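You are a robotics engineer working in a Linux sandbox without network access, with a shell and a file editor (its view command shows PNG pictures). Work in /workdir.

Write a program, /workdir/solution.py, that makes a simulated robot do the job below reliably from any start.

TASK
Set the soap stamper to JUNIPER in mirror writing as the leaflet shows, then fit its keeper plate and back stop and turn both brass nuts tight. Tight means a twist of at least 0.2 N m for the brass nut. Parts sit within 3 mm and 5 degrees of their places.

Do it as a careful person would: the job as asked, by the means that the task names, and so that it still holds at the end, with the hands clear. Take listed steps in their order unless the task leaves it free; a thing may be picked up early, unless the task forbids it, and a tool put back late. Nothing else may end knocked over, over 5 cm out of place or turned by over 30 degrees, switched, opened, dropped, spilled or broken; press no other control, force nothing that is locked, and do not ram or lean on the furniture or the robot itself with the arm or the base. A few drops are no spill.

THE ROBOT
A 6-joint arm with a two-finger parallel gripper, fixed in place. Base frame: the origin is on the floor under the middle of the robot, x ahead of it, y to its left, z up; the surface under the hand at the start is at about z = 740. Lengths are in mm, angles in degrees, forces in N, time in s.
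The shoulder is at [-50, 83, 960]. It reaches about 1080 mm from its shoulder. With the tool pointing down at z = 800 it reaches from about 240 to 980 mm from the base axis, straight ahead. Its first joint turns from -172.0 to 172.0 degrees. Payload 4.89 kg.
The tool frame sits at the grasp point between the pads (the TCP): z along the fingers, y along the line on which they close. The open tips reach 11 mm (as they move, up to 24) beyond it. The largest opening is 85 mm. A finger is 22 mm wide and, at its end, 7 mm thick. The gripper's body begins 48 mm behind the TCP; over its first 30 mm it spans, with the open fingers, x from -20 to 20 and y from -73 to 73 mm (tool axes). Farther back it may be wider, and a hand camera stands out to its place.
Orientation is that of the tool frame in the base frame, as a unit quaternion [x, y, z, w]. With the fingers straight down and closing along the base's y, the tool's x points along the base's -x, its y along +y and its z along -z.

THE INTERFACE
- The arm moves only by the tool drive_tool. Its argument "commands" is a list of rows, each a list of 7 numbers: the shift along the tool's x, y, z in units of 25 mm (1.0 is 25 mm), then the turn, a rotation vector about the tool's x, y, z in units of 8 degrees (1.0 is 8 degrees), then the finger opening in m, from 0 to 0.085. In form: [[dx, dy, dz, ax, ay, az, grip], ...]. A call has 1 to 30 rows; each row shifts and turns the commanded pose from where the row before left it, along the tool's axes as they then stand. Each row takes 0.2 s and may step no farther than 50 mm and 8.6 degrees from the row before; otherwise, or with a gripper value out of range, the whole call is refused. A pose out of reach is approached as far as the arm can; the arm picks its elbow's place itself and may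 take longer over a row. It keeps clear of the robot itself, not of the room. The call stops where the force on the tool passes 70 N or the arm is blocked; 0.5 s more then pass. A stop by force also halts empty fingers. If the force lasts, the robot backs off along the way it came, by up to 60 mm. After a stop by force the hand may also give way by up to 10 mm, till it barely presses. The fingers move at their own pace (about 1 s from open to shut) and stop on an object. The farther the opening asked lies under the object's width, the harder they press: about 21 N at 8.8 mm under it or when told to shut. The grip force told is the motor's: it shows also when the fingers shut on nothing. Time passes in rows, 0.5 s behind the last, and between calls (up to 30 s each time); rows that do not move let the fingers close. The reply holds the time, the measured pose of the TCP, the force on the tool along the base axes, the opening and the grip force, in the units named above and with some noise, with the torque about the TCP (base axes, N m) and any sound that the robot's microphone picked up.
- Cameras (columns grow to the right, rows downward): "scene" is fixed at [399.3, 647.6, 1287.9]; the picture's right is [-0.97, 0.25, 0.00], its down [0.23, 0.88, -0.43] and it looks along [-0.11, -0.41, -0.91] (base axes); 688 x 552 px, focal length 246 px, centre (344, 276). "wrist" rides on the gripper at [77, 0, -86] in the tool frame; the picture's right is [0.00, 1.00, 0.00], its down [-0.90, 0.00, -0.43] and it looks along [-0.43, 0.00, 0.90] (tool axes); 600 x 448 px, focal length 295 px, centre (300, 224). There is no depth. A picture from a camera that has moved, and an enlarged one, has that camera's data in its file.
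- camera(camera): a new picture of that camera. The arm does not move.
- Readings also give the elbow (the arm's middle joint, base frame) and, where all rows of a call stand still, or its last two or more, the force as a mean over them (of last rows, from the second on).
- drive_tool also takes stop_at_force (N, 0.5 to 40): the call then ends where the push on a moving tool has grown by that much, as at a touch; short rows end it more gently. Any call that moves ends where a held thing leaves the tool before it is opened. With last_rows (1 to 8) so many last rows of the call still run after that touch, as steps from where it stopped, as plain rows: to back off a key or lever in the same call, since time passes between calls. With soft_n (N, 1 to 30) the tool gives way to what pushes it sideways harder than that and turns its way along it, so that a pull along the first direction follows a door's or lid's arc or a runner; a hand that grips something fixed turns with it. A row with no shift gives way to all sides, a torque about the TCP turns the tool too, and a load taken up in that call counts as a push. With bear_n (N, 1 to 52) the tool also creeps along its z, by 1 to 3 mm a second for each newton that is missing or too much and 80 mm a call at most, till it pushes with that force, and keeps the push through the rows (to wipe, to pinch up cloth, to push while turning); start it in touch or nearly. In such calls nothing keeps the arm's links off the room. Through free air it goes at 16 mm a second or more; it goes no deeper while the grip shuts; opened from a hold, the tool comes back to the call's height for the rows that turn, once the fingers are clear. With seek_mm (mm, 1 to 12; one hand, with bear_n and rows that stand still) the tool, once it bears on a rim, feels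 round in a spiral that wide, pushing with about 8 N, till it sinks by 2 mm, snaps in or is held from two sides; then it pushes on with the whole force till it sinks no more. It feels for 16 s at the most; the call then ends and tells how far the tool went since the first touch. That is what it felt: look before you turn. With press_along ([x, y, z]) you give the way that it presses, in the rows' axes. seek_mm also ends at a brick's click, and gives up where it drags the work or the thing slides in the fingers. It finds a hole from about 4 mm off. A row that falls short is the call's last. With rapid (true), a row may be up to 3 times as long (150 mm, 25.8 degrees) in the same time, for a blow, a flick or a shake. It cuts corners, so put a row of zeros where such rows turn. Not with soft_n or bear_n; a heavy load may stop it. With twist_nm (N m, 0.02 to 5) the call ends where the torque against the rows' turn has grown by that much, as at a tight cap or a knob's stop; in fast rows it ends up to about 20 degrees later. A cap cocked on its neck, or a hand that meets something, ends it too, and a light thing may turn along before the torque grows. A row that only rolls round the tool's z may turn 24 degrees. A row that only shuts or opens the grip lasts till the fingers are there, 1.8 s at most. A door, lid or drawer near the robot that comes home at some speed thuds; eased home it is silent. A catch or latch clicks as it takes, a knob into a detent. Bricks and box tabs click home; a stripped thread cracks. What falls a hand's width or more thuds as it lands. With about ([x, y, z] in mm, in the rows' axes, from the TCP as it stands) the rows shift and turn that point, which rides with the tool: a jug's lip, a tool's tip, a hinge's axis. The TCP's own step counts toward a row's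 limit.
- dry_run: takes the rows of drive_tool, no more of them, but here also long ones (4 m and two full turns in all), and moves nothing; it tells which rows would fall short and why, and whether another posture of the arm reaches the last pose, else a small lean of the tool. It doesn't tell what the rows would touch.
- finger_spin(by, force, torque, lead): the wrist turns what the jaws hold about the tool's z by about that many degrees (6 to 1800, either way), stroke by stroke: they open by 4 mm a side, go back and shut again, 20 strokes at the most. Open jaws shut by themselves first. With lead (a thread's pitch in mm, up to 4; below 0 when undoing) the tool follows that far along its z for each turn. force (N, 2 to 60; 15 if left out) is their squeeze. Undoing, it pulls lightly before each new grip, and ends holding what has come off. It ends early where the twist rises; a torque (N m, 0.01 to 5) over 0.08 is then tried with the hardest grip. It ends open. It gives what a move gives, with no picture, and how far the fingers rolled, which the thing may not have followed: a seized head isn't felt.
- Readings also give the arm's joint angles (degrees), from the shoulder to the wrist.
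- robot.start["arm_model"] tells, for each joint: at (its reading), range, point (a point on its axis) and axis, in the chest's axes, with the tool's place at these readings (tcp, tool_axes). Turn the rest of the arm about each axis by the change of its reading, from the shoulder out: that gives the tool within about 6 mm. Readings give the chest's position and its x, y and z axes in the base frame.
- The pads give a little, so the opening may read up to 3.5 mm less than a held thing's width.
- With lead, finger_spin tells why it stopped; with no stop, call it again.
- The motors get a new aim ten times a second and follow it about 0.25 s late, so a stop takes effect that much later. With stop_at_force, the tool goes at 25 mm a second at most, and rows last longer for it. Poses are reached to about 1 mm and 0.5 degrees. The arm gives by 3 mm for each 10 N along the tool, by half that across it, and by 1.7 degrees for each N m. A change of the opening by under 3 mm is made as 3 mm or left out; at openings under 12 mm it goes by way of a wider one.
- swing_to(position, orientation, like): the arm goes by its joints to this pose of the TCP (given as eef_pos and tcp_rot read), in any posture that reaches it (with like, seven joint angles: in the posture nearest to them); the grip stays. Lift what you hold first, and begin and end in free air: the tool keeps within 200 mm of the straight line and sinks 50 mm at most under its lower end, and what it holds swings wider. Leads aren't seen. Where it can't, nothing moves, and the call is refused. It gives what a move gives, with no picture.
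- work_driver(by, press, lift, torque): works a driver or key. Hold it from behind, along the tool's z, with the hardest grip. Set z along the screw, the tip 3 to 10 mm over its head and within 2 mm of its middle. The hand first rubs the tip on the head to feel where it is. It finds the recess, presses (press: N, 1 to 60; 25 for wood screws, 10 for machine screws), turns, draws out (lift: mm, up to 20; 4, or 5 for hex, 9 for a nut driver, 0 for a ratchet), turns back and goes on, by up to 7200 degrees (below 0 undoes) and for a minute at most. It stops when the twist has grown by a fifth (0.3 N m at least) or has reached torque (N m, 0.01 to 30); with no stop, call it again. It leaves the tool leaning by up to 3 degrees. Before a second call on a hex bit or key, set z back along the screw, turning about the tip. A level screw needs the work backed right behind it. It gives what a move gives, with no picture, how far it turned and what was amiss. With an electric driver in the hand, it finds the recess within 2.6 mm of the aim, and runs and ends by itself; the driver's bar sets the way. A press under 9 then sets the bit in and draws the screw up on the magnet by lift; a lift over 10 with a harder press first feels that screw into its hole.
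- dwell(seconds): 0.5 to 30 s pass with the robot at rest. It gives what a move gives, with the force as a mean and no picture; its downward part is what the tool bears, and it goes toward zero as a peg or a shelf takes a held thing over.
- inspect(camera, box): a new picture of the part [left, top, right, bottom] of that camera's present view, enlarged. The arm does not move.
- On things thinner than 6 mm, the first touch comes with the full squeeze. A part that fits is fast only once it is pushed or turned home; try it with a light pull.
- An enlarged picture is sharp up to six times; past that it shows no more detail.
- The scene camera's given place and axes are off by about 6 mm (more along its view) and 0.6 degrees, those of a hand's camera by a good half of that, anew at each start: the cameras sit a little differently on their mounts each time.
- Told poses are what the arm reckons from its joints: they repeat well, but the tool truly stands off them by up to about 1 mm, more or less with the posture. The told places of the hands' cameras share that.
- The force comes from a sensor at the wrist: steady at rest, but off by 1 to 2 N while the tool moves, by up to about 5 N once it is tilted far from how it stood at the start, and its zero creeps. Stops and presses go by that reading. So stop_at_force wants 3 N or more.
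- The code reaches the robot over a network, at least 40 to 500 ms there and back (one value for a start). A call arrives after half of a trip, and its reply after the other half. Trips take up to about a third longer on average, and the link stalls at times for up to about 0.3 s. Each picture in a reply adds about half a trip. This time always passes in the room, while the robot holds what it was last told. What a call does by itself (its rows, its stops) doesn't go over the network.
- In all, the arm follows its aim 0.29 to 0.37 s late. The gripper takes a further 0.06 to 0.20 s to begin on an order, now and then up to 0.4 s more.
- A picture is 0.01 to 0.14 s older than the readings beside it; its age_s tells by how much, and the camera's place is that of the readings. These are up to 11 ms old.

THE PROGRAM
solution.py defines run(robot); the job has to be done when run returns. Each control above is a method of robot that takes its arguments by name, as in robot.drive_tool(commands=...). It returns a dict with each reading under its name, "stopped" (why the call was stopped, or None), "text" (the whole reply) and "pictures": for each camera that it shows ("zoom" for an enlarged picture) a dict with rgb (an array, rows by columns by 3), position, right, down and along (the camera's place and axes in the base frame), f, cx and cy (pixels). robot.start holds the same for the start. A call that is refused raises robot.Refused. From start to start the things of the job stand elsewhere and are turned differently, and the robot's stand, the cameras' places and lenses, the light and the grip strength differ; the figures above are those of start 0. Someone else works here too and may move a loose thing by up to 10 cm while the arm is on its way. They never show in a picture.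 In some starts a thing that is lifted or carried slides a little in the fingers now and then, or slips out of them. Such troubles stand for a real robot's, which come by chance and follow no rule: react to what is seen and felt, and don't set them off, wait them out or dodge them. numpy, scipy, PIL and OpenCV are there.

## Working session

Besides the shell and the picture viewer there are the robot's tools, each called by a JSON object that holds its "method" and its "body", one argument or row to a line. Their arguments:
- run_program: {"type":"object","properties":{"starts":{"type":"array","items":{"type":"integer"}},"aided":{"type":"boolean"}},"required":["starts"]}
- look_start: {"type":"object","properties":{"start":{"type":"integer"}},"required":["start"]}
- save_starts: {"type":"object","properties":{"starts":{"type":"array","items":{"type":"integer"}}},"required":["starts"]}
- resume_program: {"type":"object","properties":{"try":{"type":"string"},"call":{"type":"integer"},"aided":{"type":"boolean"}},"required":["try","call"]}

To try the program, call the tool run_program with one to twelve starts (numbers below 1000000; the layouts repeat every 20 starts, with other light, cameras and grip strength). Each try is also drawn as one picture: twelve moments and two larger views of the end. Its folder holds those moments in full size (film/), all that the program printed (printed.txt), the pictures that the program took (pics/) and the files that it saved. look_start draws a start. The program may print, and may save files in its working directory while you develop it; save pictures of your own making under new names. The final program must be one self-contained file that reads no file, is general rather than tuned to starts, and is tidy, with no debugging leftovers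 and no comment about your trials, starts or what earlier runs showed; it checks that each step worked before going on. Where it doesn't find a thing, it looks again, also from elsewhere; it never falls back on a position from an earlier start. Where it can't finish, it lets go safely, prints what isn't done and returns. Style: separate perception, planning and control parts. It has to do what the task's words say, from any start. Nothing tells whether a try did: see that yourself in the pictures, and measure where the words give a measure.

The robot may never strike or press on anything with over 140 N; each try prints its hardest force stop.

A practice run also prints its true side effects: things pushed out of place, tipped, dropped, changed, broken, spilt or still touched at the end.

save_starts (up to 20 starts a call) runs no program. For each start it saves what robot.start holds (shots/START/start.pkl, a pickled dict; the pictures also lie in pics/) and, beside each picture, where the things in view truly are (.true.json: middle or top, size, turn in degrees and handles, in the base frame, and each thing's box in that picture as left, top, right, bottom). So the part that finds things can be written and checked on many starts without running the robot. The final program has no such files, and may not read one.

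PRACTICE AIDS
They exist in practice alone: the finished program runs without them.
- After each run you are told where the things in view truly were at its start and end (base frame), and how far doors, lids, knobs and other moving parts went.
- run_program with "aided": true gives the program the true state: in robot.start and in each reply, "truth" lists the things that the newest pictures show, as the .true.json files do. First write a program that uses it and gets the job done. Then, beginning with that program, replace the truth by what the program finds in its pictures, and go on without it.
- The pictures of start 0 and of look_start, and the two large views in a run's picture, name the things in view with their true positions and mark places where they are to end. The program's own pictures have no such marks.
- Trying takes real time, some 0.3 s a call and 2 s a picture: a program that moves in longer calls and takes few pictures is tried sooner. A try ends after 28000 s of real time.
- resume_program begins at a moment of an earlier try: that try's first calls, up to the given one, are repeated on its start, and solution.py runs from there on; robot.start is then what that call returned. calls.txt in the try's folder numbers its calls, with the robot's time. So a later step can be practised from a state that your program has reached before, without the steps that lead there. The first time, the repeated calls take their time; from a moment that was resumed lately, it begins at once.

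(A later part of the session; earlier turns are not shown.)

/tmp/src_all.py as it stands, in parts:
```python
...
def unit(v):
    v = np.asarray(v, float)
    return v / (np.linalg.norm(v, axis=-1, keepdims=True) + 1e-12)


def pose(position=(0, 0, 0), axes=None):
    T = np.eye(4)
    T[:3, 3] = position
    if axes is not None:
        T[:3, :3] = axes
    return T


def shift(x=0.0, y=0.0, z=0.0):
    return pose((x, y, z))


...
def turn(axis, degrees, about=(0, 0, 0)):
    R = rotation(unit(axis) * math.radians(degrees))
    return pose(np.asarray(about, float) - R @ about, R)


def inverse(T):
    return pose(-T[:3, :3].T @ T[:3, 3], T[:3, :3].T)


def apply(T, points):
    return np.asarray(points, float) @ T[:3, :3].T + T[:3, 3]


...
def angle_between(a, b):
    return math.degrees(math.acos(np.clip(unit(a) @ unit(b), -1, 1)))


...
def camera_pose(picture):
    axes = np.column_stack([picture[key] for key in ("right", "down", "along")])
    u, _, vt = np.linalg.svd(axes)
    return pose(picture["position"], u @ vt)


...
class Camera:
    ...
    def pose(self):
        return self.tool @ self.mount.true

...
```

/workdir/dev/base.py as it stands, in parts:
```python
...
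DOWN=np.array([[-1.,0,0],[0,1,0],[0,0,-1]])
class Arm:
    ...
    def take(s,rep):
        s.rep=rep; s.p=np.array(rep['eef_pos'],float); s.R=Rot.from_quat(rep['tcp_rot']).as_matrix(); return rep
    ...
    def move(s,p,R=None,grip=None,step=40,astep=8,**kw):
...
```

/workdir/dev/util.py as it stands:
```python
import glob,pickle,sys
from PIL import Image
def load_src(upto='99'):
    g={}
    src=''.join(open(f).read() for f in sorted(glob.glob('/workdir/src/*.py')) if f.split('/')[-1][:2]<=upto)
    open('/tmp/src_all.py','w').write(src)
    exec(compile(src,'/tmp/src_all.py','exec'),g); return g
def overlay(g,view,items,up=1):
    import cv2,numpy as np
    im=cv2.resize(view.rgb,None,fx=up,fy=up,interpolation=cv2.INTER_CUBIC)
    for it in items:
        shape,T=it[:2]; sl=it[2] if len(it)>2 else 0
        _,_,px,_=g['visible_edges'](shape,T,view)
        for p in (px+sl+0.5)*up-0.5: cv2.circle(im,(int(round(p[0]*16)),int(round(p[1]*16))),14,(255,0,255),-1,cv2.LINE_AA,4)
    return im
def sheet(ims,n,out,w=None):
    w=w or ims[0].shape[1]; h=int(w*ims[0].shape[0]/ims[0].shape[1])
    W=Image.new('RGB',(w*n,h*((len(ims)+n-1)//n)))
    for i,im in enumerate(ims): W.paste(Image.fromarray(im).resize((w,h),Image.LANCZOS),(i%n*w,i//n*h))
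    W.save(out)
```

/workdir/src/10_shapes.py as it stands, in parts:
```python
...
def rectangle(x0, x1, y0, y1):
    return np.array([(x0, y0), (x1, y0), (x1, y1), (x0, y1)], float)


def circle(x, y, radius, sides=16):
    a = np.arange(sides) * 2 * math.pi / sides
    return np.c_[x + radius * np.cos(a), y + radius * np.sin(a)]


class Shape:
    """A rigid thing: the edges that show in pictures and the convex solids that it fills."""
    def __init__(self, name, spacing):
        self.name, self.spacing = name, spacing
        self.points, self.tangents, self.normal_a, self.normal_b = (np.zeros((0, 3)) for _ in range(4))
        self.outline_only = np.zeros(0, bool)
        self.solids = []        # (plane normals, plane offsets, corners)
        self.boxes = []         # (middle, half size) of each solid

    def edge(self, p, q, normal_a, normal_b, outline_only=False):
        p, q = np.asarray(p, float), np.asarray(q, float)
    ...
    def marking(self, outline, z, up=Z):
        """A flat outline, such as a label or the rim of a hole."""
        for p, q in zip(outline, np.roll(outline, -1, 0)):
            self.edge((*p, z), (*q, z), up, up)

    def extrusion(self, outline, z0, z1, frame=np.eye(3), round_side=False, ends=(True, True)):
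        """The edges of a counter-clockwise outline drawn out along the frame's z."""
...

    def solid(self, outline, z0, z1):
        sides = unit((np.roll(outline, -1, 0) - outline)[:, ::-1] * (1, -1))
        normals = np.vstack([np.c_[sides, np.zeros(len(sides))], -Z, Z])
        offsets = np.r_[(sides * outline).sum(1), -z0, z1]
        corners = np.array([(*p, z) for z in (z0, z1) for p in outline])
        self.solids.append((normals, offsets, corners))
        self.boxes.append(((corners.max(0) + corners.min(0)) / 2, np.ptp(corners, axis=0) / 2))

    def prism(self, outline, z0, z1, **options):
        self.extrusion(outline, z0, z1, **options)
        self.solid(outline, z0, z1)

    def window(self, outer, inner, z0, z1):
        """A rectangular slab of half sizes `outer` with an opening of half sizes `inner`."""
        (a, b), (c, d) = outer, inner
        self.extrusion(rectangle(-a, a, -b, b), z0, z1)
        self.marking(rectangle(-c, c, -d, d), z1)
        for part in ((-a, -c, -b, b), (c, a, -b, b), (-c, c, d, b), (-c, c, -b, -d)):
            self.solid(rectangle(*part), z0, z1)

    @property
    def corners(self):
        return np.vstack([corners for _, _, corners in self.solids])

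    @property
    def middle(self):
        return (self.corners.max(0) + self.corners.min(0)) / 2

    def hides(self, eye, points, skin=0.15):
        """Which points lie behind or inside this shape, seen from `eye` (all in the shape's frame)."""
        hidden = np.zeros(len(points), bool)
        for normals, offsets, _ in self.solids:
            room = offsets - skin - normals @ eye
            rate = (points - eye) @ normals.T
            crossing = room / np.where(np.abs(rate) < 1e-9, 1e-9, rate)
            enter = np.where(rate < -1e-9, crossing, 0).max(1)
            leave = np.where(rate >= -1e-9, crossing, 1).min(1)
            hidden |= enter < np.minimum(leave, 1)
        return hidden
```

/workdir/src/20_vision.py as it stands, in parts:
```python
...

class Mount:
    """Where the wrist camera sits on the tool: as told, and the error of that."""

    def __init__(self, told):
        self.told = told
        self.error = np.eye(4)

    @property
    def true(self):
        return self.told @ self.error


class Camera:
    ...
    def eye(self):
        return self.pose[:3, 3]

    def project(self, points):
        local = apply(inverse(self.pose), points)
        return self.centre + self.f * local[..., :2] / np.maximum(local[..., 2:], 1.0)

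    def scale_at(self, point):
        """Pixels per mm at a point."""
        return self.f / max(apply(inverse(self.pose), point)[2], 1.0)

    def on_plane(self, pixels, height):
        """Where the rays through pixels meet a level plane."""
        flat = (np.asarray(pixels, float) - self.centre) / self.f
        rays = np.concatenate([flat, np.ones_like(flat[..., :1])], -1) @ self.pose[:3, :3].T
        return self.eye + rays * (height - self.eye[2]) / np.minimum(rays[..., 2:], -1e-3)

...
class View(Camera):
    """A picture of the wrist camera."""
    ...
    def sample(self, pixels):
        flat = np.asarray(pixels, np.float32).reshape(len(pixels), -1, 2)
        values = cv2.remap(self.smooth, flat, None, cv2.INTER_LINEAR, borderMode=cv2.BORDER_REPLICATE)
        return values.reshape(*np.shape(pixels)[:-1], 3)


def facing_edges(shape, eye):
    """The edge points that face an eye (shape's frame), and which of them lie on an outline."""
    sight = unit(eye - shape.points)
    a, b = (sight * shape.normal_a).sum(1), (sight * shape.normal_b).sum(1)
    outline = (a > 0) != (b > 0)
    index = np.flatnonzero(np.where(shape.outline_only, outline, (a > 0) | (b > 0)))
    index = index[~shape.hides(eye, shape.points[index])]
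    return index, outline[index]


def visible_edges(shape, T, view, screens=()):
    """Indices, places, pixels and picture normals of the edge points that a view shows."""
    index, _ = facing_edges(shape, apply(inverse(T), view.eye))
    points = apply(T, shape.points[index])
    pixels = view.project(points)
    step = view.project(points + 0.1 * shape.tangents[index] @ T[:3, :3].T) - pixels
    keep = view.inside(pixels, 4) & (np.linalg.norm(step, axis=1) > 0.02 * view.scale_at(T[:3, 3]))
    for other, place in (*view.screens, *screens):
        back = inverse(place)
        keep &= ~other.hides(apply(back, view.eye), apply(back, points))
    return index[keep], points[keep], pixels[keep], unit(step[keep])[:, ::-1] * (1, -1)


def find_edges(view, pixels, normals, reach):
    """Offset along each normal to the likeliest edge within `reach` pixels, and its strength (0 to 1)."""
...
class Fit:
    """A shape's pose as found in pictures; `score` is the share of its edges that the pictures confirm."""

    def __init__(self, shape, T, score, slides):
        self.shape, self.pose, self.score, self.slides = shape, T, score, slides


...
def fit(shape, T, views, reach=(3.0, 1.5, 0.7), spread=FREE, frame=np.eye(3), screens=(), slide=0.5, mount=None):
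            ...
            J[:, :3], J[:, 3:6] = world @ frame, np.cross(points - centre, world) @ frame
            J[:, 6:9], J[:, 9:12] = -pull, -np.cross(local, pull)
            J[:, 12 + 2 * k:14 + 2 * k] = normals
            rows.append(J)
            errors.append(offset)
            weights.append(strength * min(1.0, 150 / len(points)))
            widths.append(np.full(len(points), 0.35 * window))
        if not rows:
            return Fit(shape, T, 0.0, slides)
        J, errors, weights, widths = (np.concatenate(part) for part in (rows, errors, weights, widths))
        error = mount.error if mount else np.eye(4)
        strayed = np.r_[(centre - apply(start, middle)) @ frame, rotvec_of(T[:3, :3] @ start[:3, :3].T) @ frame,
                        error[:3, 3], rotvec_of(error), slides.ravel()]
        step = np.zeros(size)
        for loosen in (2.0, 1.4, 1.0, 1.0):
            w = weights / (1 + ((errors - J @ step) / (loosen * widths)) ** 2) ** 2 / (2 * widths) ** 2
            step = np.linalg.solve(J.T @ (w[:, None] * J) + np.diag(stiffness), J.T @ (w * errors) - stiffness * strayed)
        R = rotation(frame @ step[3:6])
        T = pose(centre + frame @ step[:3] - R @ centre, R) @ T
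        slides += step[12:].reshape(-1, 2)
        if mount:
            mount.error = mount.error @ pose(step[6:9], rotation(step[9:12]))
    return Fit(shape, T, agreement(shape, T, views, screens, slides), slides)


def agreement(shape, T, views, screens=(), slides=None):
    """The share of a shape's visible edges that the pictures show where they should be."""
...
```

View /workdir/pics/s1.png

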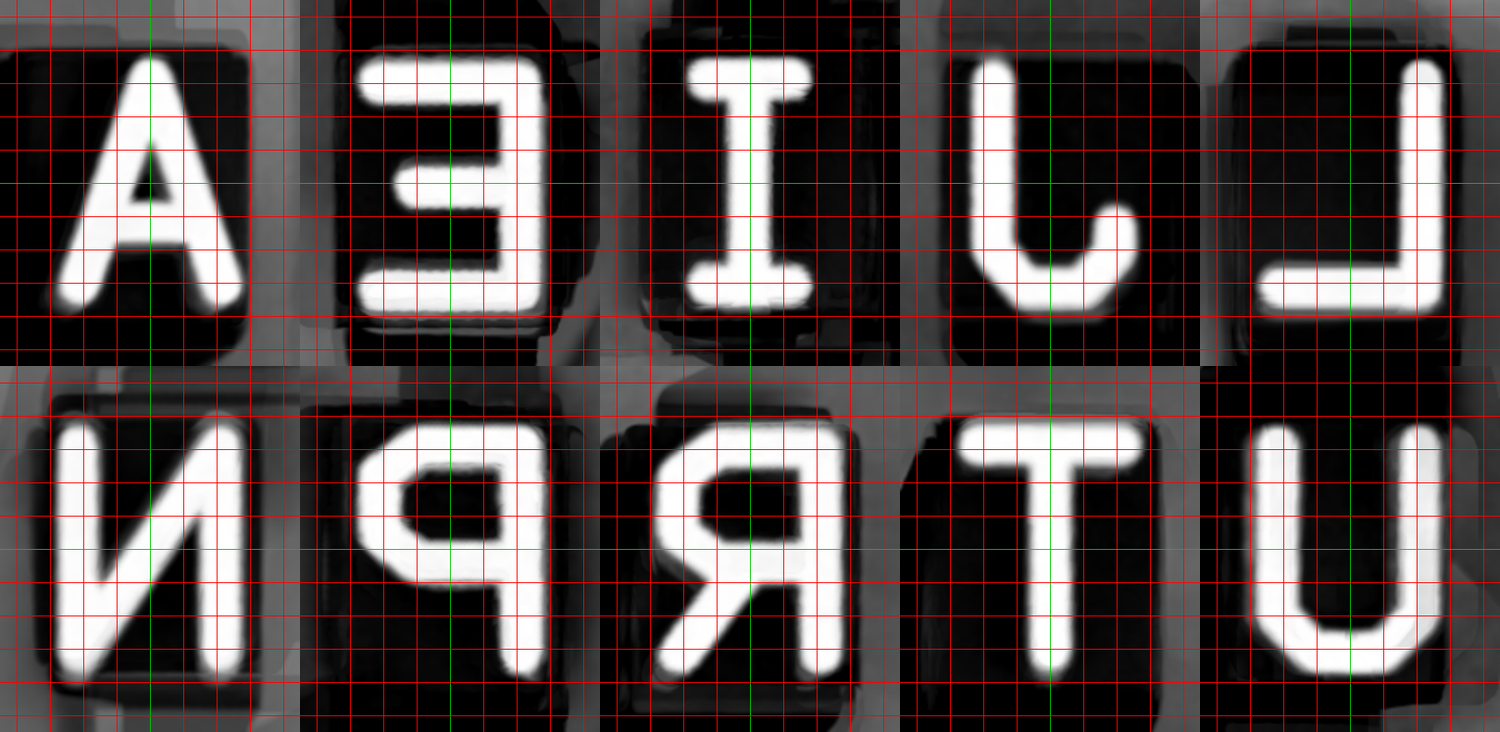

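{"method": "run_program", "body": {
  "starts": [4]
}}

```text
start 4: the program ran to its end; ended at 41 s after 30 calls; force stops 0; side effects: none; picture: runs/007_start4/film.png
truly, at the start (base frame, mm): stamp bed middle [649.0, 209.0, 762.0], turned 180.0 degrees; letter j block middle [560.0, 477.0, 747.0], turned 21.0 degrees; letter u block middle [616.0, 619.0, 763.0], turned 139.0 degrees; letter n block middle [566.0, 513.0, 754.0], turned -166.0 degrees; letter i block middle [615.0, 540.0, 763.0], turned -90.0 degrees; letter p block middle [682.0, 683.0, 747.0], turned 170.0 degrees; letter e block middle [658.0, 629.0, 763.0], turned 99.0 degrees; letter r block middle [615.0, 494.0, 763.0], turned -90.0 degrees; keeper plate middle [615.0, 16.0, 764.0], turned -93.0 degrees; back stop middle [695.0, 12.0, 776.0], turned -93.0 degrees; brass nut middle [671.0, 107.0, 758.0], turned 64.0 degrees; brass nut middle [694.0, -125.0, 753.0], turned -180.0 degrees; fittings board middle [655.0, 14.0, 750.0], turned -93.0 degrees; letter a block middle [615.0, 448.0, 763.0], turned -90.0 degrees; soap stamper leaflet middle [900.0, 336.0, 873.0], turned -92.0 degrees
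truly, at the end (base frame, mm): stamp bed middle [649.0, 209.0, 762.0], turned 180.0 degrees; letter j block middle [560.0, 477.0, 747.0], turned 21.0 degrees; letter u block middle [616.0, 619.0, 763.0], turned 139.0 degrees; letter n block middle [566.0, 513.0, 754.0], turned -166.0 degrees; letter i block middle [615.0, 540.0, 763.0], turned -90.0 degrees; letter p block middle [682.0, 683.0, 747.0], turned 170.0 degrees; letter e block middle [658.0, 629.0, 763.0], turned 99.0 degrees; letter r block middle [615.0, 494.0, 763.0], turned -90.0 degrees; keeper plate middle [615.0, 16.0, 764.0], turned -93.0 degrees; back stop middle [695.0, 12.0, 776.0], turned -93.0 degrees; brass nut middle [671.0, 107.0, 758.0], turned 64.0 degrees; letter a block middle [615.0, 448.0, 763.0], turned -90.0 degrees; fittings board middle [655.0, 14.0, 750.0], turned -93.0 degrees; type board middle [650.0, 540.0, 744.0], turned -90.0 degrees; letter l block middle [615.0, 586.0, 763.0], turned -90.0 degrees; letter t block middle [685.0, 540.0, 763.0], turned -90.0 degrees
84.8
50.0
32.0
18.0
STOP stopped in row 18: the force on the tool changed by as much as was asked; the commanded pose now lies on the row's line, as far along as the tool got
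t: 38.7
eef_pos: [420.2, 250.4, 764.1]
tcp_rot: [-0.002, 1.0, -0.001, 0.003]
force: [0.6, -0.3, 0.3]
wrist_torque: [0.04, 0.1, 0.0]
finger_gap: 0.0
gripper_force: 35.5
joint angles: [17.1, 20.2, 0.0, 134.1, 154.6, 90.2, 16.9]
elbow: [198.0, 50.1, 1358.8]
joints allow a turn about the tool's z of: [150.0, -190.0]
chest position: [0.1, -0.1, 960.1]
chest axes: [[1.0, 0.0, 0.0], [0.0, 1.0, 0.0], [0.0, 0.0, 1.0]]
stopped in row 18: the force on the tool changed by as much as was asked; the commanded pose now lies on the row's line, as far along as the tool got
t: 40.0
eef_pos: [420.2, 250.4, 764.1]
tcp_rot: [-0.002, 1.0, -0.001, 0.003]
force: [0.6, -0.8, 0.1]
mean force: [0.26, -0.63, 0.1]
wrist_torque: [0.11, 0.11, 0.01]
```

```bash
cd /workdir; cat > dev/m4.py <<'EOF'
exec(open('dev/measure.py').read())
D=pickle.load(open('runs/007_start4/data.pkl','rb'))
ims=[]
for e in D:
    if e['tag'] in('side','front85','front32'):
        p=e['pic']; tool=pose(e['rep']['eef_pos'],Rotation.from_quat(e['rep']['tcp_rot']).as_matrix())
        a,z=np.meshgrid((np.arange(520)-260)/2,(np.arange(520)-440)/2)
        P=np.stack([a,0*a,z] if e['tag']=='side' else [0*a,a,z],-1)
        L=apply(inverse(camera_pose(p))@tool,P); px=(L[...,:2]/L[...,2:]*p['f']+(p['cx']-.5,p['cy']-.5)).astype(np.float32)
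        im=cv2.remap(p['rgb'],px,None,cv2.INTER_CUBIC); im=(255*(im/255.)**0.6).astype(np.uint8)
        for i in range(-120,121,20): cv2.line(im,(260+2*i,0),(260+2*i,520),(255,0,0) if i else (0,255,0),1)
        for i in range(-220,41,20): cv2.line(im,(0,440+2*i),(520,440+2*i),(255,0,0) if i else (0,255,0),1)
        ims.append(im)
sheet(ims,3,'pics/s1.png')
sheet([(255*(e['pic']['rgb']/255.)**0.6).astype(np.uint8) for e in D[-4:] if e['tag']!='w50'],3,'pics/s2.png',520)
EOF
python3 dev/m4.py >/dev/null
```

```text
(no output)
```

View /workdir/pics/s1.png

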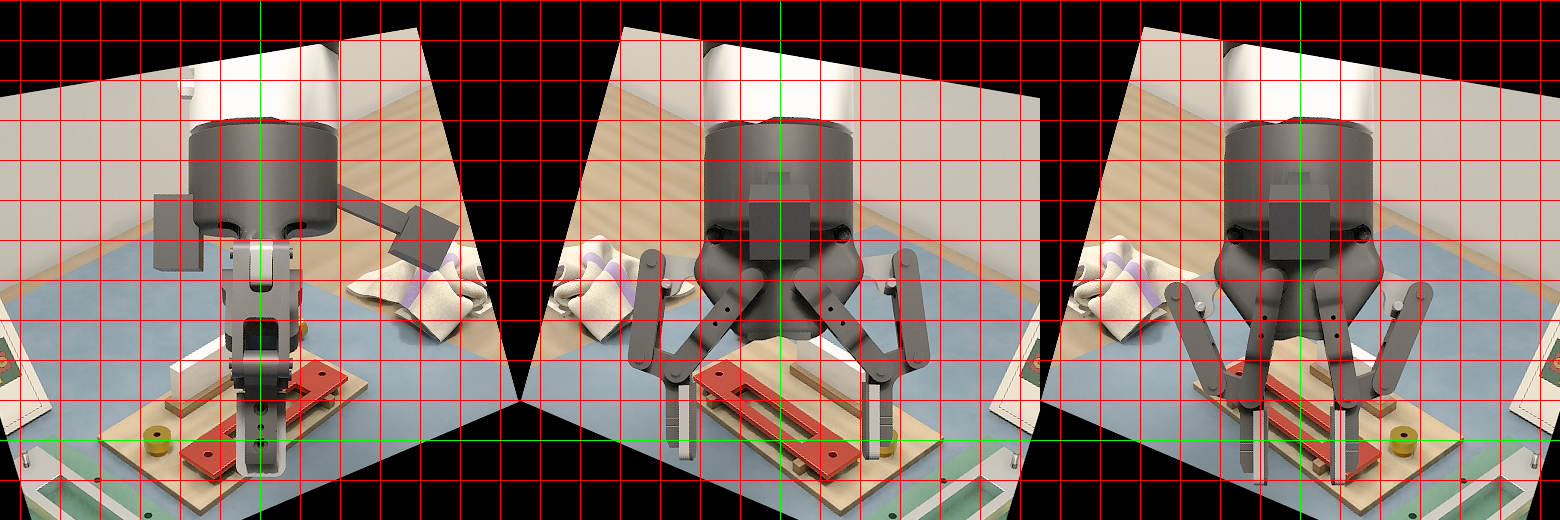

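View /workdir/pics/s2.png

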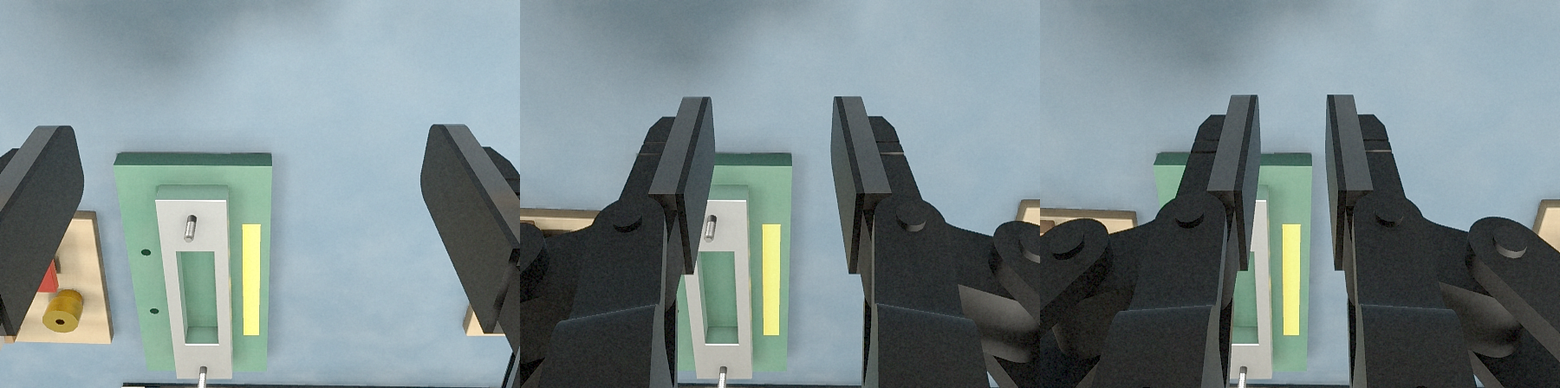

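```bash
cd /workdir
cat > dev/e6.py <<'EOF'
def run(robot):
    a=Arm(robot); log=[]
    a.move([500,250,1000],DOWN); a.move([600,200,860],DOWN); p0=a.p.copy()
    def go(rows,**kw):
        a.take(robot.drive_tool(commands=[[float(v) for v in r]+[0.085] for r in rows],**kw)); return a.R.T@(a.p-p0)
    f=lambda v:' '.join(f'{x:.1f}' for x in v)
    print('settle',[f(go([[0]*6])) for i in range(3)])
    for ax in range(3):
        p0=a.p.copy(); out=[]
        for k in range(24):
            r=np.zeros(6); r[ax]=(0.25 if k<12 else -0.25)/25
            out.append(go([r]))
        out=np.array(out); print('axis',ax); [print('  ',f(out[:,j])) for j in range(3)]
    rng=np.random.default_rng(0)
    for n,z in((1,0),(5,0),(5,2),(15,0)):
        p0=a.p.copy(); c=np.zeros(3); err=[]
        for k in range(8):
            t=rng.uniform(-6,6,3); d=t-c; c=t
            err.append(go([np.r_[d/n/25,0,0,0]]*n+[[0]*6]*z)-c)
        err=np.array(err); print(n,z,'mean',f(err.mean(0)),'sd',np.round(err.std(0),2))
        go([np.r_[-c/25,0,0,0]])
    for k in range(2):
        p0=a.p.copy(); print('down',[f(go([[0,0,1/25,0,0,0]]*4,stop_at_force=5)) for i in range(6)]); go([[0,0,-24/25,0,0,0]]); go([[0.1,0.1,0,0,0,0]])
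EOF
cat dev/base.py dev/e6.py > solution.py
```

```text
(no output)
```

{"method": "run_program", "body": {
  "starts": [8]
}}

```text
start 8: the program ran to its end; ended at 175 s after 129 calls; force stops 0; side effects: none; picture: runs/008_start8/film.png
truly, at the start (base frame, mm): stamp bed middle [685.0, 311.0, 762.0], turned -169.0 degrees; letter j block middle [701.0, 680.0, 754.0], turned -65.0 degrees; letter u block middle [697.0, 562.0, 763.0], turned 6.0 degrees; letter n block middle [743.0, 476.0, 763.0], turned 65.0 degrees; letter i block middle [639.0, 680.0, 754.0], turned -110.0 degrees; letter p block middle [598.0, 614.0, 747.0], turned 18.0 degrees; letter e block middle [619.0, 501.0, 754.0], turned 175.0 degrees; letter r block middle [596.0, 441.0, 747.0], turned -123.0 degrees; keeper plate middle [650.0, 17.0, 764.0], turned -100.0 degrees; back stop middle [695.0, -13.0, 774.0], turned -89.0 degrees; brass nut middle [722.0, 105.0, 758.0], turned 114.0 degrees; brass nut middle [697.0, -140.0, 753.0], turned 173.0 degrees
truly, at the end (base frame, mm): stamp bed middle [685.0, 311.0, 762.0], turned -169.0 degrees; letter j block middle [701.0, 680.0, 754.0], turned -65.0 degrees; letter u block middle [697.0, 562.0, 763.0], turned 6.0 degrees; letter n block middle [743.0, 476.0, 763.0], turned 65.0 degrees; letter i block middle [639.0, 680.0, 754.0], turned -110.0 degrees; letter p block middle [598.0, 614.0, 747.0], turned 18.0 degrees; letter e block middle [619.0, 501.0, 754.0], turned 175.0 degrees; letter r block middle [596.0, 441.0, 747.0], turned -123.0 degrees; keeper plate middle [650.0, 17.0, 764.0], turned -100.0 degrees; back stop middle [695.0, -13.0, 774.0], turned -89.0 degrees; brass nut middle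 [722.0, 105.0, 758.0], turned 114.0 degrees; fittings board middle [689.0, 10.0, 750.0], turned -100.0 degrees; letter a block middle [665.0, 448.0, 763.0], turned -90.0 degrees; type board middle [700.0, 540.0, 744.0], turned -90.0 degrees; letter t block middle [735.0, 540.0, 763.0], turned -90.0 degrees; soap stamper leaflet middle [945.0, 372.0, 873.0], turned -87.0 degrees
settle ['0.6 0.2 0.2', '0.6 0.2 0.3', '0.6 0.2 0.3']
axis 0
   0.0 0.0 0.0 0.0 0.7 0.4 0.4 0.4 1.6 1.6 1.6 1.6 1.6 1.6 1.6 1.6 1.6 0.7 0.7 0.7 0.7 0.7 -0.4 -0.4
   0.0 0.0 0.0 0.0 0.2 -0.0 -0.0 -0.0 0.4 0.4 0.4 0.4 0.4 0.4 0.4 0.4 0.4 -0.1 -0.1 -0.1 -0.1 -0.1 -0.1 -0.1
   0.0 0.0 0.0 0.0 -0.2 -0.2 -0.2 -0.2 -0.2 -0.2 -0.2 -0.2 -0.2 -0.2 -0.2 -0.2 -0.2 -0.2 -0.2 -0.2 -0.2 -0.2 -0.3 -0.3
axis 1
   -0.0 -0.3 -0.4 -0.4 -0.4 -0.4 -0.6 -0.6 0.3 0.1 0.1 -0.2 -0.3 0.0 0.0 0.0 0.0 0.0 0.5 0.5 0.5 0.5 0.5 0.5
   0.1 0.6 0.6 0.6 0.6 0.6 1.9 1.9 2.2 2.0 2.0 2.8 2.8 1.9 1.9 1.9 1.9 1.9 1.0 1.1 1.0 1.0 1.0 -0.1
   -0.0 -0.1 -0.1 -0.1 -0.1 -0.1 0.1 0.1 -0.0 0.1 0.1 0.2 0.2 0.1 0.1 0.1 0.1 0.1 -0.1 -0.1 -0.1 -0.1 -0.1 0.2
axis 2
   0.1 0.1 0.1 0.2 0.2 0.2 0.2 0.2 0.2 0.2 0.2 0.2 0.2 0.2 0.2 0.2 0.1 0.0 0.0 0.0 0.0 0.0 -0.1 -0.1
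   -0.0 -0.0 -0.0 0.0 0.0 0.0 0.0 0.0 0.0 0.0 0.0 0.0 0.0 0.0 0.0 0.0 0.0 0.0 0.0 0.0 0.0 0.0 0.1 0.1
   -0.0 -0.0 -0.0 0.8 0.9 0.9 0.9 0.9 1.9 2.0 1.9 2.0 1.9 1.9 1.9 2.0 1.0 0.8 0.8 0.8 0.8 0.8 -0.2 -0.2
1 0 mean -0.3 0.1 -0.0 sd [0.38 0.23 0.29]
5 0 mean 0.3 -0.3 -0.4 sd [0.3  0.4  0.27]
5 2 mean 0.1 -0.2 -0.4 sd [0.29 0.34 0.13]
15 0 mean 0.6 1.0 -0.6 sd [0.72 0.76 0.6 ]
down ['-0.3 0.1 3.8', '-0.3 0.0 7.4', '-0.4 -0.2 11.6', '-0.3 -0.1 15.9', '-0.1 -0.1 20.0', '-0.4 0.1 24.0']
down ['0.1 -0.2 3.9', '-0.1 -0.1 8.4', '0.0 -0.3 12.3', '-0.1 -0.2 16.2', '-0.0 -0.1 19.9', '0.3 -0.1 24.0']
```

```bash
cd /workdir
python3 - <<'EOF'
s=open('src/10_shapes.py').read()
s=s.replace('''        self.solids = []        # (plane normals, plane offsets, corners)
        self.boxes = []         # (middle, half size) of each solid
''','''        self.solids = []        # (plane normals, plane offsets, corners)
        self.opaque = []        # those of the solids that hide what is behind them
        self.corners = np.zeros((0, 3))
''')
s=s.replace('''    def solid(self, outline, z0, z1):''','''    def solid(self, outline, z0, z1, opaque=True):''')
s=s.replace('''        self.boxes.append(((corners.max(0) + corners.min(0)) / 2, np.ptp(corners, axis=0) / 2))
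''','''        self.opaque += self.solids[-1:] if opaque else []
        self.corners = np.vstack([self.corners, corners])
''')
s=s[:s.index("    @property\n    def corners")]
s+='''    @property
    def middle(self):
        return (self.corners.max(0) + self.corners.min(0)) / 2

    @property
    def radius(self):
        return np.linalg.norm(self.corners - self.middle, axis=1).max()

    def lowest(self, T):
        return apply(T, self.corners)[:, 2].min()

    def hides(self, eye, points, skin=0.15):
        """Which points lie behind or inside this shape, seen from `eye` (all in the shape's frame)."""
        rays = points - eye
        hidden = np.zeros(rays.shape[:-1], bool)
        for normals, offsets, _ in self.opaque:
            rate = rays @ normals.T
            crossing = (offsets - skin - eye @ normals.T) / np.where(np.abs(rate) < 1e-9, 1e-9, rate)
            enter = np.where(rate < -1e-9, crossing, 0).max(-1)
            leave = np.where(rate >= -1e-9, crossing, 1).min(-1)
            hidden |= enter < np.minimum(leave, 1)
        return hidden

    def distance(self, points):
        """A lower bound of each point's distance from the shape; below zero inside it."""
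        return np.min([(points @ normals.T - offsets).max(-1) for normals, offsets, _ in self.solids], axis=0)


# The bed's frame has x along the row of letters, y towards the back stop and z
# up from the table. Each part's frame has the same axes when the part is in
# place, and its origin in the middle of its underside.
WORD = "JUNIPER"
BED_TOP, FRAME_TOP, STUD_TOP = 12.0, 26.0, 45.0
POCKET_END, POCKET_SIDE = 50.1, 12.6
STUD_X = 80.0
PEG_X, PEG_LENGTH, STOP_Y = 32.0, 10.0, 37.0
BLOCK_WIDTH, BLOCK_DEPTH, NECK_DEPTH, SHOULDER_TOP, NECK_TOP, BLOCK_TOP = 14.0, 24.0, 18.0, 13.5, 25.0, 27.0
PLATE_WIDTH, PLATE_THICKNESS = 44.0, 6.0
NUT_WIDTH, COLLAR_TOP, NUT_TOP, THREAD_PITCH = 25.4, 8.0, 19.0, 1.0
STOP_LENGTH, STOP_THICKNESS, STOP_TOP = 90.0, 14.0, 50.0
BOARD_TOP, RACK_TOP = 9.0, 21.0
LEAFLET_WIDTH, LEAFLET_LENGTH, LEAFLET_SLOPE = 420.0, 297.0, 63.0
BEVEL = 0.2     # rounded edges show this much inside the true ones

# The type face as strokes on a 4 x 6 grid, in ordinary writing.
BOWL = [(0, 0), (0, 6), (2.9, 6), (4, 5.2), (4, 3.4), (2.9, 2.6), (0, 2.6)]
STROKES = {
    "J": [[(3.6, 6), (3.6, 1.15), (2.6, 0), (1.1, 0), (0.15, 1.15), (0.15, 1.8)]],
    "U": [[(0, 6), (0, 1.1), (1.1, 0), (2.9, 0), (4, 1.1), (4, 6)]],
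    "N": [[(0, 0), (0, 6), (4, 0), (4, 6)]],
    "I": [[(2, 0), (2, 6)], [(0.8, 0), (3.2, 0)], [(0.8, 6), (3.2, 6)]],
    "P": [BOWL],
    "E": [[(4, 6), (0, 6), (0, 0), (4, 0)], [(0, 3), (3, 3)]],
    "R": [BOWL, [(2, 2.6), (4, 0)]],
    "A": [[(0, 0), (2, 6), (4, 0)], [(0.7, 1.9), (3.3, 1.9)]],
    "L": [[(0, 6), (0, 0), (4, 0)]],
    "T": [[(0, 6), (4, 6)], [(2, 0), (2, 6)]],
}
SAME_UPSIDE_DOWN = "NI"


def glyph(letter, per_mm):
    """The mirrored letter as it shows on a block's 14 x 18 mm face; rows run along the block's y."""
    fine = 20
    canvas = np.zeros((18 * fine, 14 * fine), np.uint8)
    for stroke in STROKES[letter]:
        places = (np.array(stroke) - (2, 3)) * (-2.125, 2.083) + (7, 9)
        cv2.polylines(canvas, [np.round(places * fine - 0.5).astype(np.int32)], False, 255, int(2.55 * fine))
    return cv2.resize(canvas, (14 * per_mm, 18 * per_mm), interpolation=cv2.INTER_AREA)


def block_shape(letter=None):
    shape = Shape("block", 1.3)
    w, b, n = BLOCK_WIDTH / 2, BLOCK_DEPTH / 2, NECK_DEPTH / 2
    half = np.array([(b, 2 * BEVEL), (b, SHOULDER_TOP), (n, SHOULDER_TOP), (n, NECK_TOP)]) - BEVEL
    shape.extrusion(np.vstack([half, half[::-1] * (-1, 1)]), BEVEL - w, w - BEVEL, frame=np.column_stack([Y, Z, X]))
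    shape.solid(rectangle(BEVEL - w, w - BEVEL, BEVEL - b, b - BEVEL), 0, SHOULDER_TOP - BEVEL)
    shape.solid(rectangle(BEVEL - w, w - BEVEL, BEVEL - n, n - BEVEL), SHOULDER_TOP - 1, NECK_TOP - BEVEL)
    shape.solid(rectangle(-5.5, 5.5, -7.5, 7.5), NECK_TOP, BLOCK_TOP, opaque=False)
    if letter:
        for contour in cv2.findContours(glyph(letter, 20), cv2.RETR_LIST, cv2.CHAIN_APPROX_NONE)[0]:
            shape.marking((cv2.approxPolyDP(contour, 2.5, True)[:, 0] + 0.5) / 20 - (7, 9), BLOCK_TOP)
    return shape


def bed_shape():
    shape = Shape("bed", 3.0)
    shape.prism(rectangle(-110, 110, -50, 50), 0, BED_TOP)
    shape.window((95 - BEVEL, 22 - BEVEL), (POCKET_END, POCKET_SIDE), BED_TOP, FRAME_TOP)
    shape.marking(rectangle(-60, 60, -43, -31), BED_TOP + 0.2)
    for side in (-1, 1):
        shape.prism(circle(side * STUD_X, 0, 3, 12), FRAME_TOP, STUD_TOP - 1, round_side=True, ends=(True, False))
        shape.marking(circle(side * PEG_X, STOP_Y, 3.55), BED_TOP)
    return shape


def plate_shape():
    shape = Shape("keeper plate", 2.5)
    shape.window((95 - BEVEL, PLATE_WIDTH / 2 - BEVEL), (50, 10), BEVEL, PLATE_THICKNESS - BEVEL)
    for side in (-1, 1):
        shape.marking(circle(side * STUD_X, 0, 3.85), PLATE_THICKNESS - BEVEL)
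    return shape


def nut_shape():
    shape = Shape("nut", 2.0)
    shape.prism(circle(0, 0, NUT_WIDTH / 2, 32), COLLAR_TOP, NUT_TOP, round_side=True)
    shape.prism(circle(0, 0, 9.5, 24), 0, COLLAR_TOP, round_side=True, ends=(True, False))
    shape.marking(circle(0, 0, 3.1, 12), NUT_TOP)
    shape.marking(circle(0, 0, 3.1, 12), 0, up=-Z)
    return shape


def stop_shape():
    shape = Shape("back stop", 2.5)
    a, b = STOP_LENGTH / 2 - BEVEL, STOP_THICKNESS / 2 - BEVEL
    shape.prism(rectangle(-a, a, -b, b), PEG_LENGTH + BEVEL, STOP_TOP - BEVEL)
    shape.spacing = 1.5
    for side in (-1, 1):
        shape.prism(circle(side * PEG_X, 0, 2.9, 12), 0, PEG_LENGTH, round_side=True, ends=(False, False))
    return shape


def board_shape(racks):
    shape = Shape("fittings board" if racks else "type board", 4.0)
    shape.prism(rectangle(-119.6, 119.6, -69.6, 69.6), 0, BOARD_TOP - BEVEL)
    if racks:
        for outline in ((-67, -57, -68, -12), (57, 67, -68, -12), (-50, 50, 30, 50)):
            shape.prism(rectangle(*outline), BOARD_TOP, RACK_TOP - BEVEL)
    return shape


def leaflet_shape():
    """In the frame of the sheet itself: y up its slope, z out of its face, with the stand behind."""
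    shape = Shape("leaflet", 8.0)
    outline = rectangle(-LEAFLET_WIDTH / 2, LEAFLET_WIDTH / 2, 0, LEAFLET_LENGTH)
    shape.marking(outline, 0)
    shape.solid(outline, -12, 0)
    shape.solid(rectangle(-LEAFLET_WIDTH / 2, LEAFLET_WIDTH / 2, 0, 0.7 * LEAFLET_LENGTH), -150, 0, opaque=False)
    return shape


BLOCK, BED, PLATE, NUT, STOP = block_shape(), bed_shape(), plate_shape(), nut_shape(), stop_shape()
LETTERED = {letter: block_shape(letter) for letter in STROKES}
TYPE_BOARD, FITTINGS_BOARD, LEAFLET = board_shape(False), board_shape(True), leaflet_shape()


def fingertip(opening):
    """How far the tips reach beyond the TCP; the fingers swing forward as they shut."""
    return math.sqrt(57.5 ** 2 - (opening / 2 - 5.6) ** 2) - 33.0


def hand_boxes(opening):
    """The gripper as boxes (x0, x1, y0, y1, z0, z1) in the tool frame: fingers first, then the rest."""
    g, tip = opening / 2, fingertip(opening)
    finger = [(-11, 11, g, g + 7.5, tip - 38, tip),
              (-7.5, 7.5, g + 7.5, g + 14, tip - 38, tip - 4),
              (-18, 18, g - 1, g + 33, tip - 56, tip - 38),
              (-20, 20, g - 6, max(70, g + 33), -100, tip - 56)]
    fingers = [(x0, x1, *sorted((side * y0, side * y1)), z0, z1) for x0, x1, y0, y1, z0, z1 in finger for side in (-1, 1)]
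    return fingers + [(-20, 20, -42, 42, -100, -48), (-55, -28, -15, 15, -125, -83),
                      (38, 70, -6, 6, -128, -102), (64, 101, -16, 16, -118, -82)]


def hand_shape(opening):
    """The parts of the gripper that the wrist camera sees."""
    shape = Shape("hand", 0)
    for x0, x1, y0, y1, z0, z1 in hand_boxes(opening)[:9]:
        shape.solid(rectangle(x0, x1, y0, y1), z0, z1)
    return shape


class Thing:
    """Something on the table and what is known of it."""

    def __init__(self, shape, T, letter=None):
        self.kind, self.pose, self.letter = shape, T, letter
        self.fitted = False         # whether it has been put in its place on the bed

    @property
    def shape(self):
        return LETTERED.get(self.letter, self.kind)

    @property
    def name(self):
        return f"block {self.letter}" if self.letter else self.kind.name

    @property
    def middle(self):
        return apply(self.pose, self.kind.middle)

    @property
    def tilt(self):
        return angle_between(self.pose[:3, 2], Z)


'''
open('src/10_shapes.py','w').write(s)

s=open('src/20_vision.py').read()
s=s.replace('''def facing_edges(shape, eye):
    """The edge points that face an eye (shape's frame), and which of them lie on an outline."""
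    sight = unit(eye - shape.points)
    a, b = (sight * shape.normal_a).sum(1), (sight * shape.normal_b).sum(1)
    outline = (a > 0) != (b > 0)
    index = np.flatnonzero(np.where(shape.outline_only, outline, (a > 0) | (b > 0)))
    index = index[~shape.hides(eye, shape.points[index])]
    return index, outline[index]
''','''def facing_edges(shape, eye):
    """Which edge points an eye sees (shape's frame), and which lie on an outline."""
    sight = eye - shape.points
    a, b = (sight * shape.normal_a).sum(-1) > 0, (sight * shape.normal_b).sum(-1) > 0
    return np.where(shape.outline_only, a != b, a | b) & ~shape.hides(eye, shape.points), a != b
''')
s=s.replace('''    index, _ = facing_edges(shape, apply(inverse(T), view.eye))
''','''    index = np.flatnonzero(facing_edges(shape, apply(inverse(T), view.eye))[0])
''')
s=s.replace('''        return values.reshape(*np.shape(pixels)[:-1], 3)
''','''        return values.reshape(*np.shape(pixels)[:-1], 3)

    def silhouette(self, items, grow=0):
        """The pixels that (shape, pose) pairs cover, widened by `grow` pixels."""
        mask = np.zeros(self.rgb.shape[:2], np.uint8)
        for shape, T in items:
            for _, _, corners in shape.solids:
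                pixels = np.clip(self.project(apply(T, corners)), -20000, 20000)
                cv2.fillConvexPoly(mask, cv2.convexHull(np.round(pixels).astype(np.int32)), 1)
        return widened(mask, grow)
''')
s=s.replace('''class Mount:''','''def widened(mask, pixels):
    """A mask grown by so many pixels; below zero it shrinks."""
    disc = cv2.getStructuringElement(cv2.MORPH_ELLIPSE, (2 * round(abs(pixels)) + 1,) * 2)
    return (cv2.dilate if pixels >= 0 else cv2.erode)(mask.astype(np.uint8), disc) > 0


def gradients(image):
    """Strength, relative to the brightness around, and direction (radians) of a colour image's edges."""
    gx, gy = (cv2.Sobel(image, cv2.CV_32F, *order, scale=1 / 8) for order in ((1, 0), (0, 1)))
    xx, yy, xy = (gx * gx).sum(2), (gy * gy).sum(2), (gx * gy).sum(2)
    return np.sqrt(xx + yy) / (cv2.blur(image.mean(2), (7, 7)) + 25), 0.5 * np.arctan2(2 * xy, xx - yy)


class Mount:''')
s=s.replace('''    """A shape's pose as found in pictures; `score` is the share of its edges that the pictures confirm."""

    def __init__(self, shape, T, score, slides):
        self.shape, self.pose, self.score, self.slides = shape, T, score, slides
''','''    """A shape's pose, and how well the pictures bear it out.

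    `score` is the share of the visible edges that are found where they should
    be; `evidence` also grows with the number of them.
    """

    def __init__(self, shape, T, views, screens=(), slides=None):
        self.shape, self.pose = shape, T
        self.slides = np.zeros((len(views), 2)) if slides is None else slides
        hits = [np.zeros(0)]
        for view, slide in zip(views, self.slides):
            _, _, pixels, normals = visible_edges(shape, T, view, screens)
            if len(pixels) >= 6:
                tolerance = max(1.0, 0.4 * view.scale_at(T[:3, 3]))
                offset, strength = find_edges(view, pixels + slide, normals, 2 * tolerance)
                hits.append(np.sqrt(strength) * np.exp(-0.5 * (offset / tolerance) ** 2))
        hits = np.concatenate(hits)
        self.score = hits.sum() / max(len(hits), 20)
        self.evidence = (hits - 0.35).sum()

    @property
    def middle(self):
        return apply(self.pose, self.shape.middle)
''')
s=s.replace("return Fit(shape, T, 0.0, slides)","break")
s=s[:s.index("    return Fit(shape, T, agreement(")]
s+='''    return Fit(shape, T, views, screens, slides)


def match_turns(shape, turns, middles, view, radius, screens=()):
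    """Slide the shape's edges over a view, for each of many orientations.

    Returns for each orientation the best merit and the pixel of the shape's middle there.
    """
    near = middles.mean(0)
    cell = max(shape.radius / 20, 1.2 / view.scale_at(near))
    step = cell * view.scale_at(near)
    play = int(math.ceil(radius / cell))
    half = play + int(1.6 * shape.radius / cell) + 4
    origin = view.project(near) - half * step
    warp = np.c_[np.eye(2) * step, origin]

    def coarse(image, **border):
        return cv2.warpAffine(image, warp, (2 * half + 1,) * 2, flags=cv2.INTER_LINEAR | cv2.WARP_INVERSE_MAP, **border)

    slope, direction = gradients(coarse(cv2.GaussianBlur(view.smooth, (0, 0), 0.35 * step), borderMode=cv2.BORDER_REPLICATE))
    square = np.ones((3, 3), np.uint8)
    strength = np.sqrt(np.clip((slope - 0.02) / 0.12, 0, 1)) * slope / (cv2.dilate(slope, square) + 1e-6)
    clear = coarse((~view.silhouette([*view.screens, *screens], 2)).astype(np.float32)) > 0.5
    maps = []
    for k in range(8):
        response = (strength * np.cos(direction - k * math.pi / 8) ** 6).astype(np.float32)
        maps.append(np.where(clear, 0.5 * (response + cv2.dilate(response, square)) - 0.3, 0))
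    windows = np.lib.stride_tricks.sliding_window_view(np.array(maps), (2 * play + 1,) * 2, axis=(1, 2))

    merits, pixels = [], []
    for first in range(0, len(turns), 100):
        R, middle = turns[first:first + 100], middles[first:first + 100, None]
        seen, outline = facing_edges(shape, (view.eye - middle) @ R + shape.middle)
        points = (shape.points - shape.middle) @ R.transpose(0, 2, 1) + middle
        places = view.project(points)
        along = view.project(points + shape.tangents @ R.transpose(0, 2, 1)) - places
        bins = np.round(np.arctan2(along[..., 0], -along[..., 1]) * 8 / math.pi).astype(int) % 8
        cells = np.clip(np.round((places - origin) / step).astype(int) - play, 0, windows.shape[1] - 1)
        weights = np.linalg.norm(along, axis=-1) * np.where(outline, 1.0, 0.7) / view.scale_at(near)
        for i, keep in enumerate(seen):
            total = np.tensordot(weights[i, keep], windows[bins[i, keep], cells[i, keep, 1], cells[i, keep, 0]], 1)
            row, column = np.unravel_index(total.argmax(), total.shape)
            merits.append(total[row, column])
            pixels.append(view.project(middle[i, 0]) + (np.array([column, row]) - play) * step)
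    return np.array(merits), np.array(pixels)


def triangulate(views, pixels):
    """The points nearest to the rays through each view's pixels, and by how much the rays miss them."""
    rays = [unit(view.on_plane(px, view.eye[2] - 100) - view.eye) for view, px in zip(views, pixels)]
    across = [np.eye(3) - ray[:, :, None] * ray[:, None] for ray in rays]
    points = np.linalg.solve(sum(across), sum(A @ view.eye for A, view in zip(across, views))[..., None])[..., 0]
    return points, sum(np.linalg.norm(A @ (points - view.eye)[..., None], axis=(1, 2)) for A, view in zip(across, views))


def search(shape, turns, near, floor, views, radius, screens=(), keep=5):
    """The likeliest poses of a shape near a point, given candidate orientations.

    With one view the shape is taken to rest at height `floor`; two give its height.
    """
    drops = -((shape.corners - shape.middle) @ turns[:, 2].T).min(0)
    middles = np.c_[np.tile(near[:2], (len(turns), 1)), floor + drops]
    merits, pixels = zip(*(match_turns(shape, turns, middles, view, radius, screens) for view in views))
    if len(views) == 1:
        merits = merits[0]
        middles = np.array([views[0].on_plane(px, z) for px, z in zip(pixels[0], middles[:, 2])])
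    else:
        middles, miss = triangulate(views, pixels)
        merits = sum(merits) / (1 + (miss / (0.2 * shape.radius)) ** 2)
    found = []
    for i in np.argsort(-merits)[:20 * keep]:
        T = pose(middles[i] - turns[i] @ shape.middle, turns[i])
        if all(difference(shape, T, other) > 0.25 * shape.radius for other in found):
            found.append(T)
    return found[:keep]


def difference(shape, A, B):
    """How far a shape's corners lie apart in two poses, allowing for its symmetry."""
    if shape is NUT:
        axis = np.array([(0, 0, -8.0), (0, 0, 26.0)])
        return np.linalg.norm(apply(A, axis) - apply(B, axis), axis=1).max()
    twins = (0,) if shape is BED or shape is FITTINGS_BOARD else (0, 180)
    return min(np.linalg.norm(apply(A, shape.corners) - apply(B @ turn(Z, a), shape.corners), axis=1).max() for a in twins)


'''
open('src/20_vision.py','w').write(s)
EOF
cat > dev/c1.py <<'EOF'
import sys; sys.path.insert(0,'dev')
from util import *
g=load_src("20"); globals().update({k:v for k,v in g.items() if not k.startswith("__")})
np.set_printoptions(precision=2,suppress=True,linewidth=160)
d=pickle.load(open('shots/1/start.pkl','rb'))
tool=pose(d['eef_pos'],Rotation.from_quat(d['tcp_rot']).as_matrix())
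mount=Mount(inverse(tool)@camera_pose(d['pictures']['wrist']))
HAND=[(hand_shape(85),np.eye(4))]
ims=[]
for r in sorted(glob.glob('runs/00[56]_*')):
    D=pickle.load(open(r+'/data.pkl','rb')); tr={t['name']:t for t in D['truth']}
    v=View([e for e in D['log'] if e['tag']=='full230'][0]['pic'],mount,HAND)
    L=np.log(v.smooth+8); uv=np.stack([L[...,0]-L[...,1],L[...,2]-L[...,1]],-1)
    def at(name,p):
        t=tr[name]; T=shift(*t['centre'][:2],740)@turn(Z,t['yaw']); px=np.round(v.project(apply(T,p))).astype(int); px=np.clip(px,0,(599,447)); return uv[px[1],px[0]],v.smooth[px[1],px[0]].mean()
    m=np.median(uv[:100].reshape(-1,2),0)
    o=[at('stamp bed',(0,37,12)),at('stamp bed',(-90,-37,12)),at('stamp bed',(0,-37,12)),at('stamp bed',(65,0,26)),at('type board',(-110,0,9)),at('keeper plate',(-65,0,27)),at('soap stamper leaflet',(0,-93,6))]
    print(r[-2:],m,int(np.median(v.smooth[:100])),*[f'{a-m}{b:.0f}' for a,b in o])
    im=v.rgb.copy(); im[v.silhouette(v.screens)^v.silhouette(v.screens,1)]=(255,0,255); ims.append(im)
sheet(ims[:2],2,'pics/s1.png',500)
EOF
python3 dev/c1.py
```

```text
10 [-0.18  0.09] 155 [-0.02 -0.25]174 [ 0.18 -0.08]255 [ 0.18 -0.21]245 [ 0.18 -0.09]254 [ 0.35 -0.39]185 [ 1.46 -0.38]80 [ 0.2  -0.19]187
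12 [-0.14  0.11] 152 [-0.   -0.24]185 [ 0.1  -0.17]230 [ 0.16 -0.43]218 [ 0.16 -0.11]239 [ 0.34 -0.4 ]162 [ 1.41 -0.37]101 [ 0.19 -0.19]193
20 [-0.18  0.17] 186 [-0.08 -0.26]175 [ 0.01 -0.22]235 [ 0.18 -0.29]245 [ 0.18 -0.17]254 [ 0.33 -0.39]188 [ 1.1  -0.33]145 [ 0.19 -0.19]250
22 [-0.11  0.07] 148 [-0.02 -0.26]108 [-0.14 -0.3 ]107 [ 0.11 -0.75]73 [ 0.17 -0.14]159 [ 0.33 -0.39]185 [ 1.44 -0.38]95 [ 0.11 -0.13]135
24 [-0.19  0.16] 154 [-0.14 -0.28]127 [-0.19 -0.3 ]115 [ 0.19 -0.69]219 [ 0.19 -0.16]254 [ 0.18 -0.13]81 [ 1.4  -0.34]114 [ 0.19 -0.18]216
26 [-0.16  0.11] 142 [-0.08 -0.26]111 [-0.21 -0.33]69 [ 0.22 -0.69]204 [ 0.17 -0.12]253 [ 0.32 -0.36]150 [ 1.39 -0.34]104 [ 0.2  -0.19]134
28 [-0.1   0.06] 155 [-0.1  -0.28]141 [-0.18 -0.32]126 [ 0.11 -0.3 ]213 [ 0.1  -0.08]228 [ 0.32 -0.4 ]174 [ 1.41 -0.42]101 [ 0.14 -0.19]198
29 [-0.08  0.01] 136 [ 0.07 -0.1 ]212 [-0.08 -0.21]154 [ 0.12 -0.29]202 [ 0.12 -0.03]217 [ 0.28 -0.33]137 [ 0.54 -0.11]165 [ 0.15 -0.15]161
34 [-0.13  0.  ] 174 [-0.02 -0.1 ]213 [-0.13 -0.15]169 [ 0.13 -0.04]251 [ 0.13 -0.  ]254 [ 0.28 -0.25]201 [ 0.87 -0.14]157 [ 0.14 -0.08]238
36 [-0.21  0.15] 121 [-0.1  -0.25]99 [ 0.05 -0.2 ]177 [ 0.21 -0.58]185 [ 0.19 -0.15]222 [ 0.32 -0.36]134 [ 1.41 -0.34]90 [ 0.19 -0.18]148
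```

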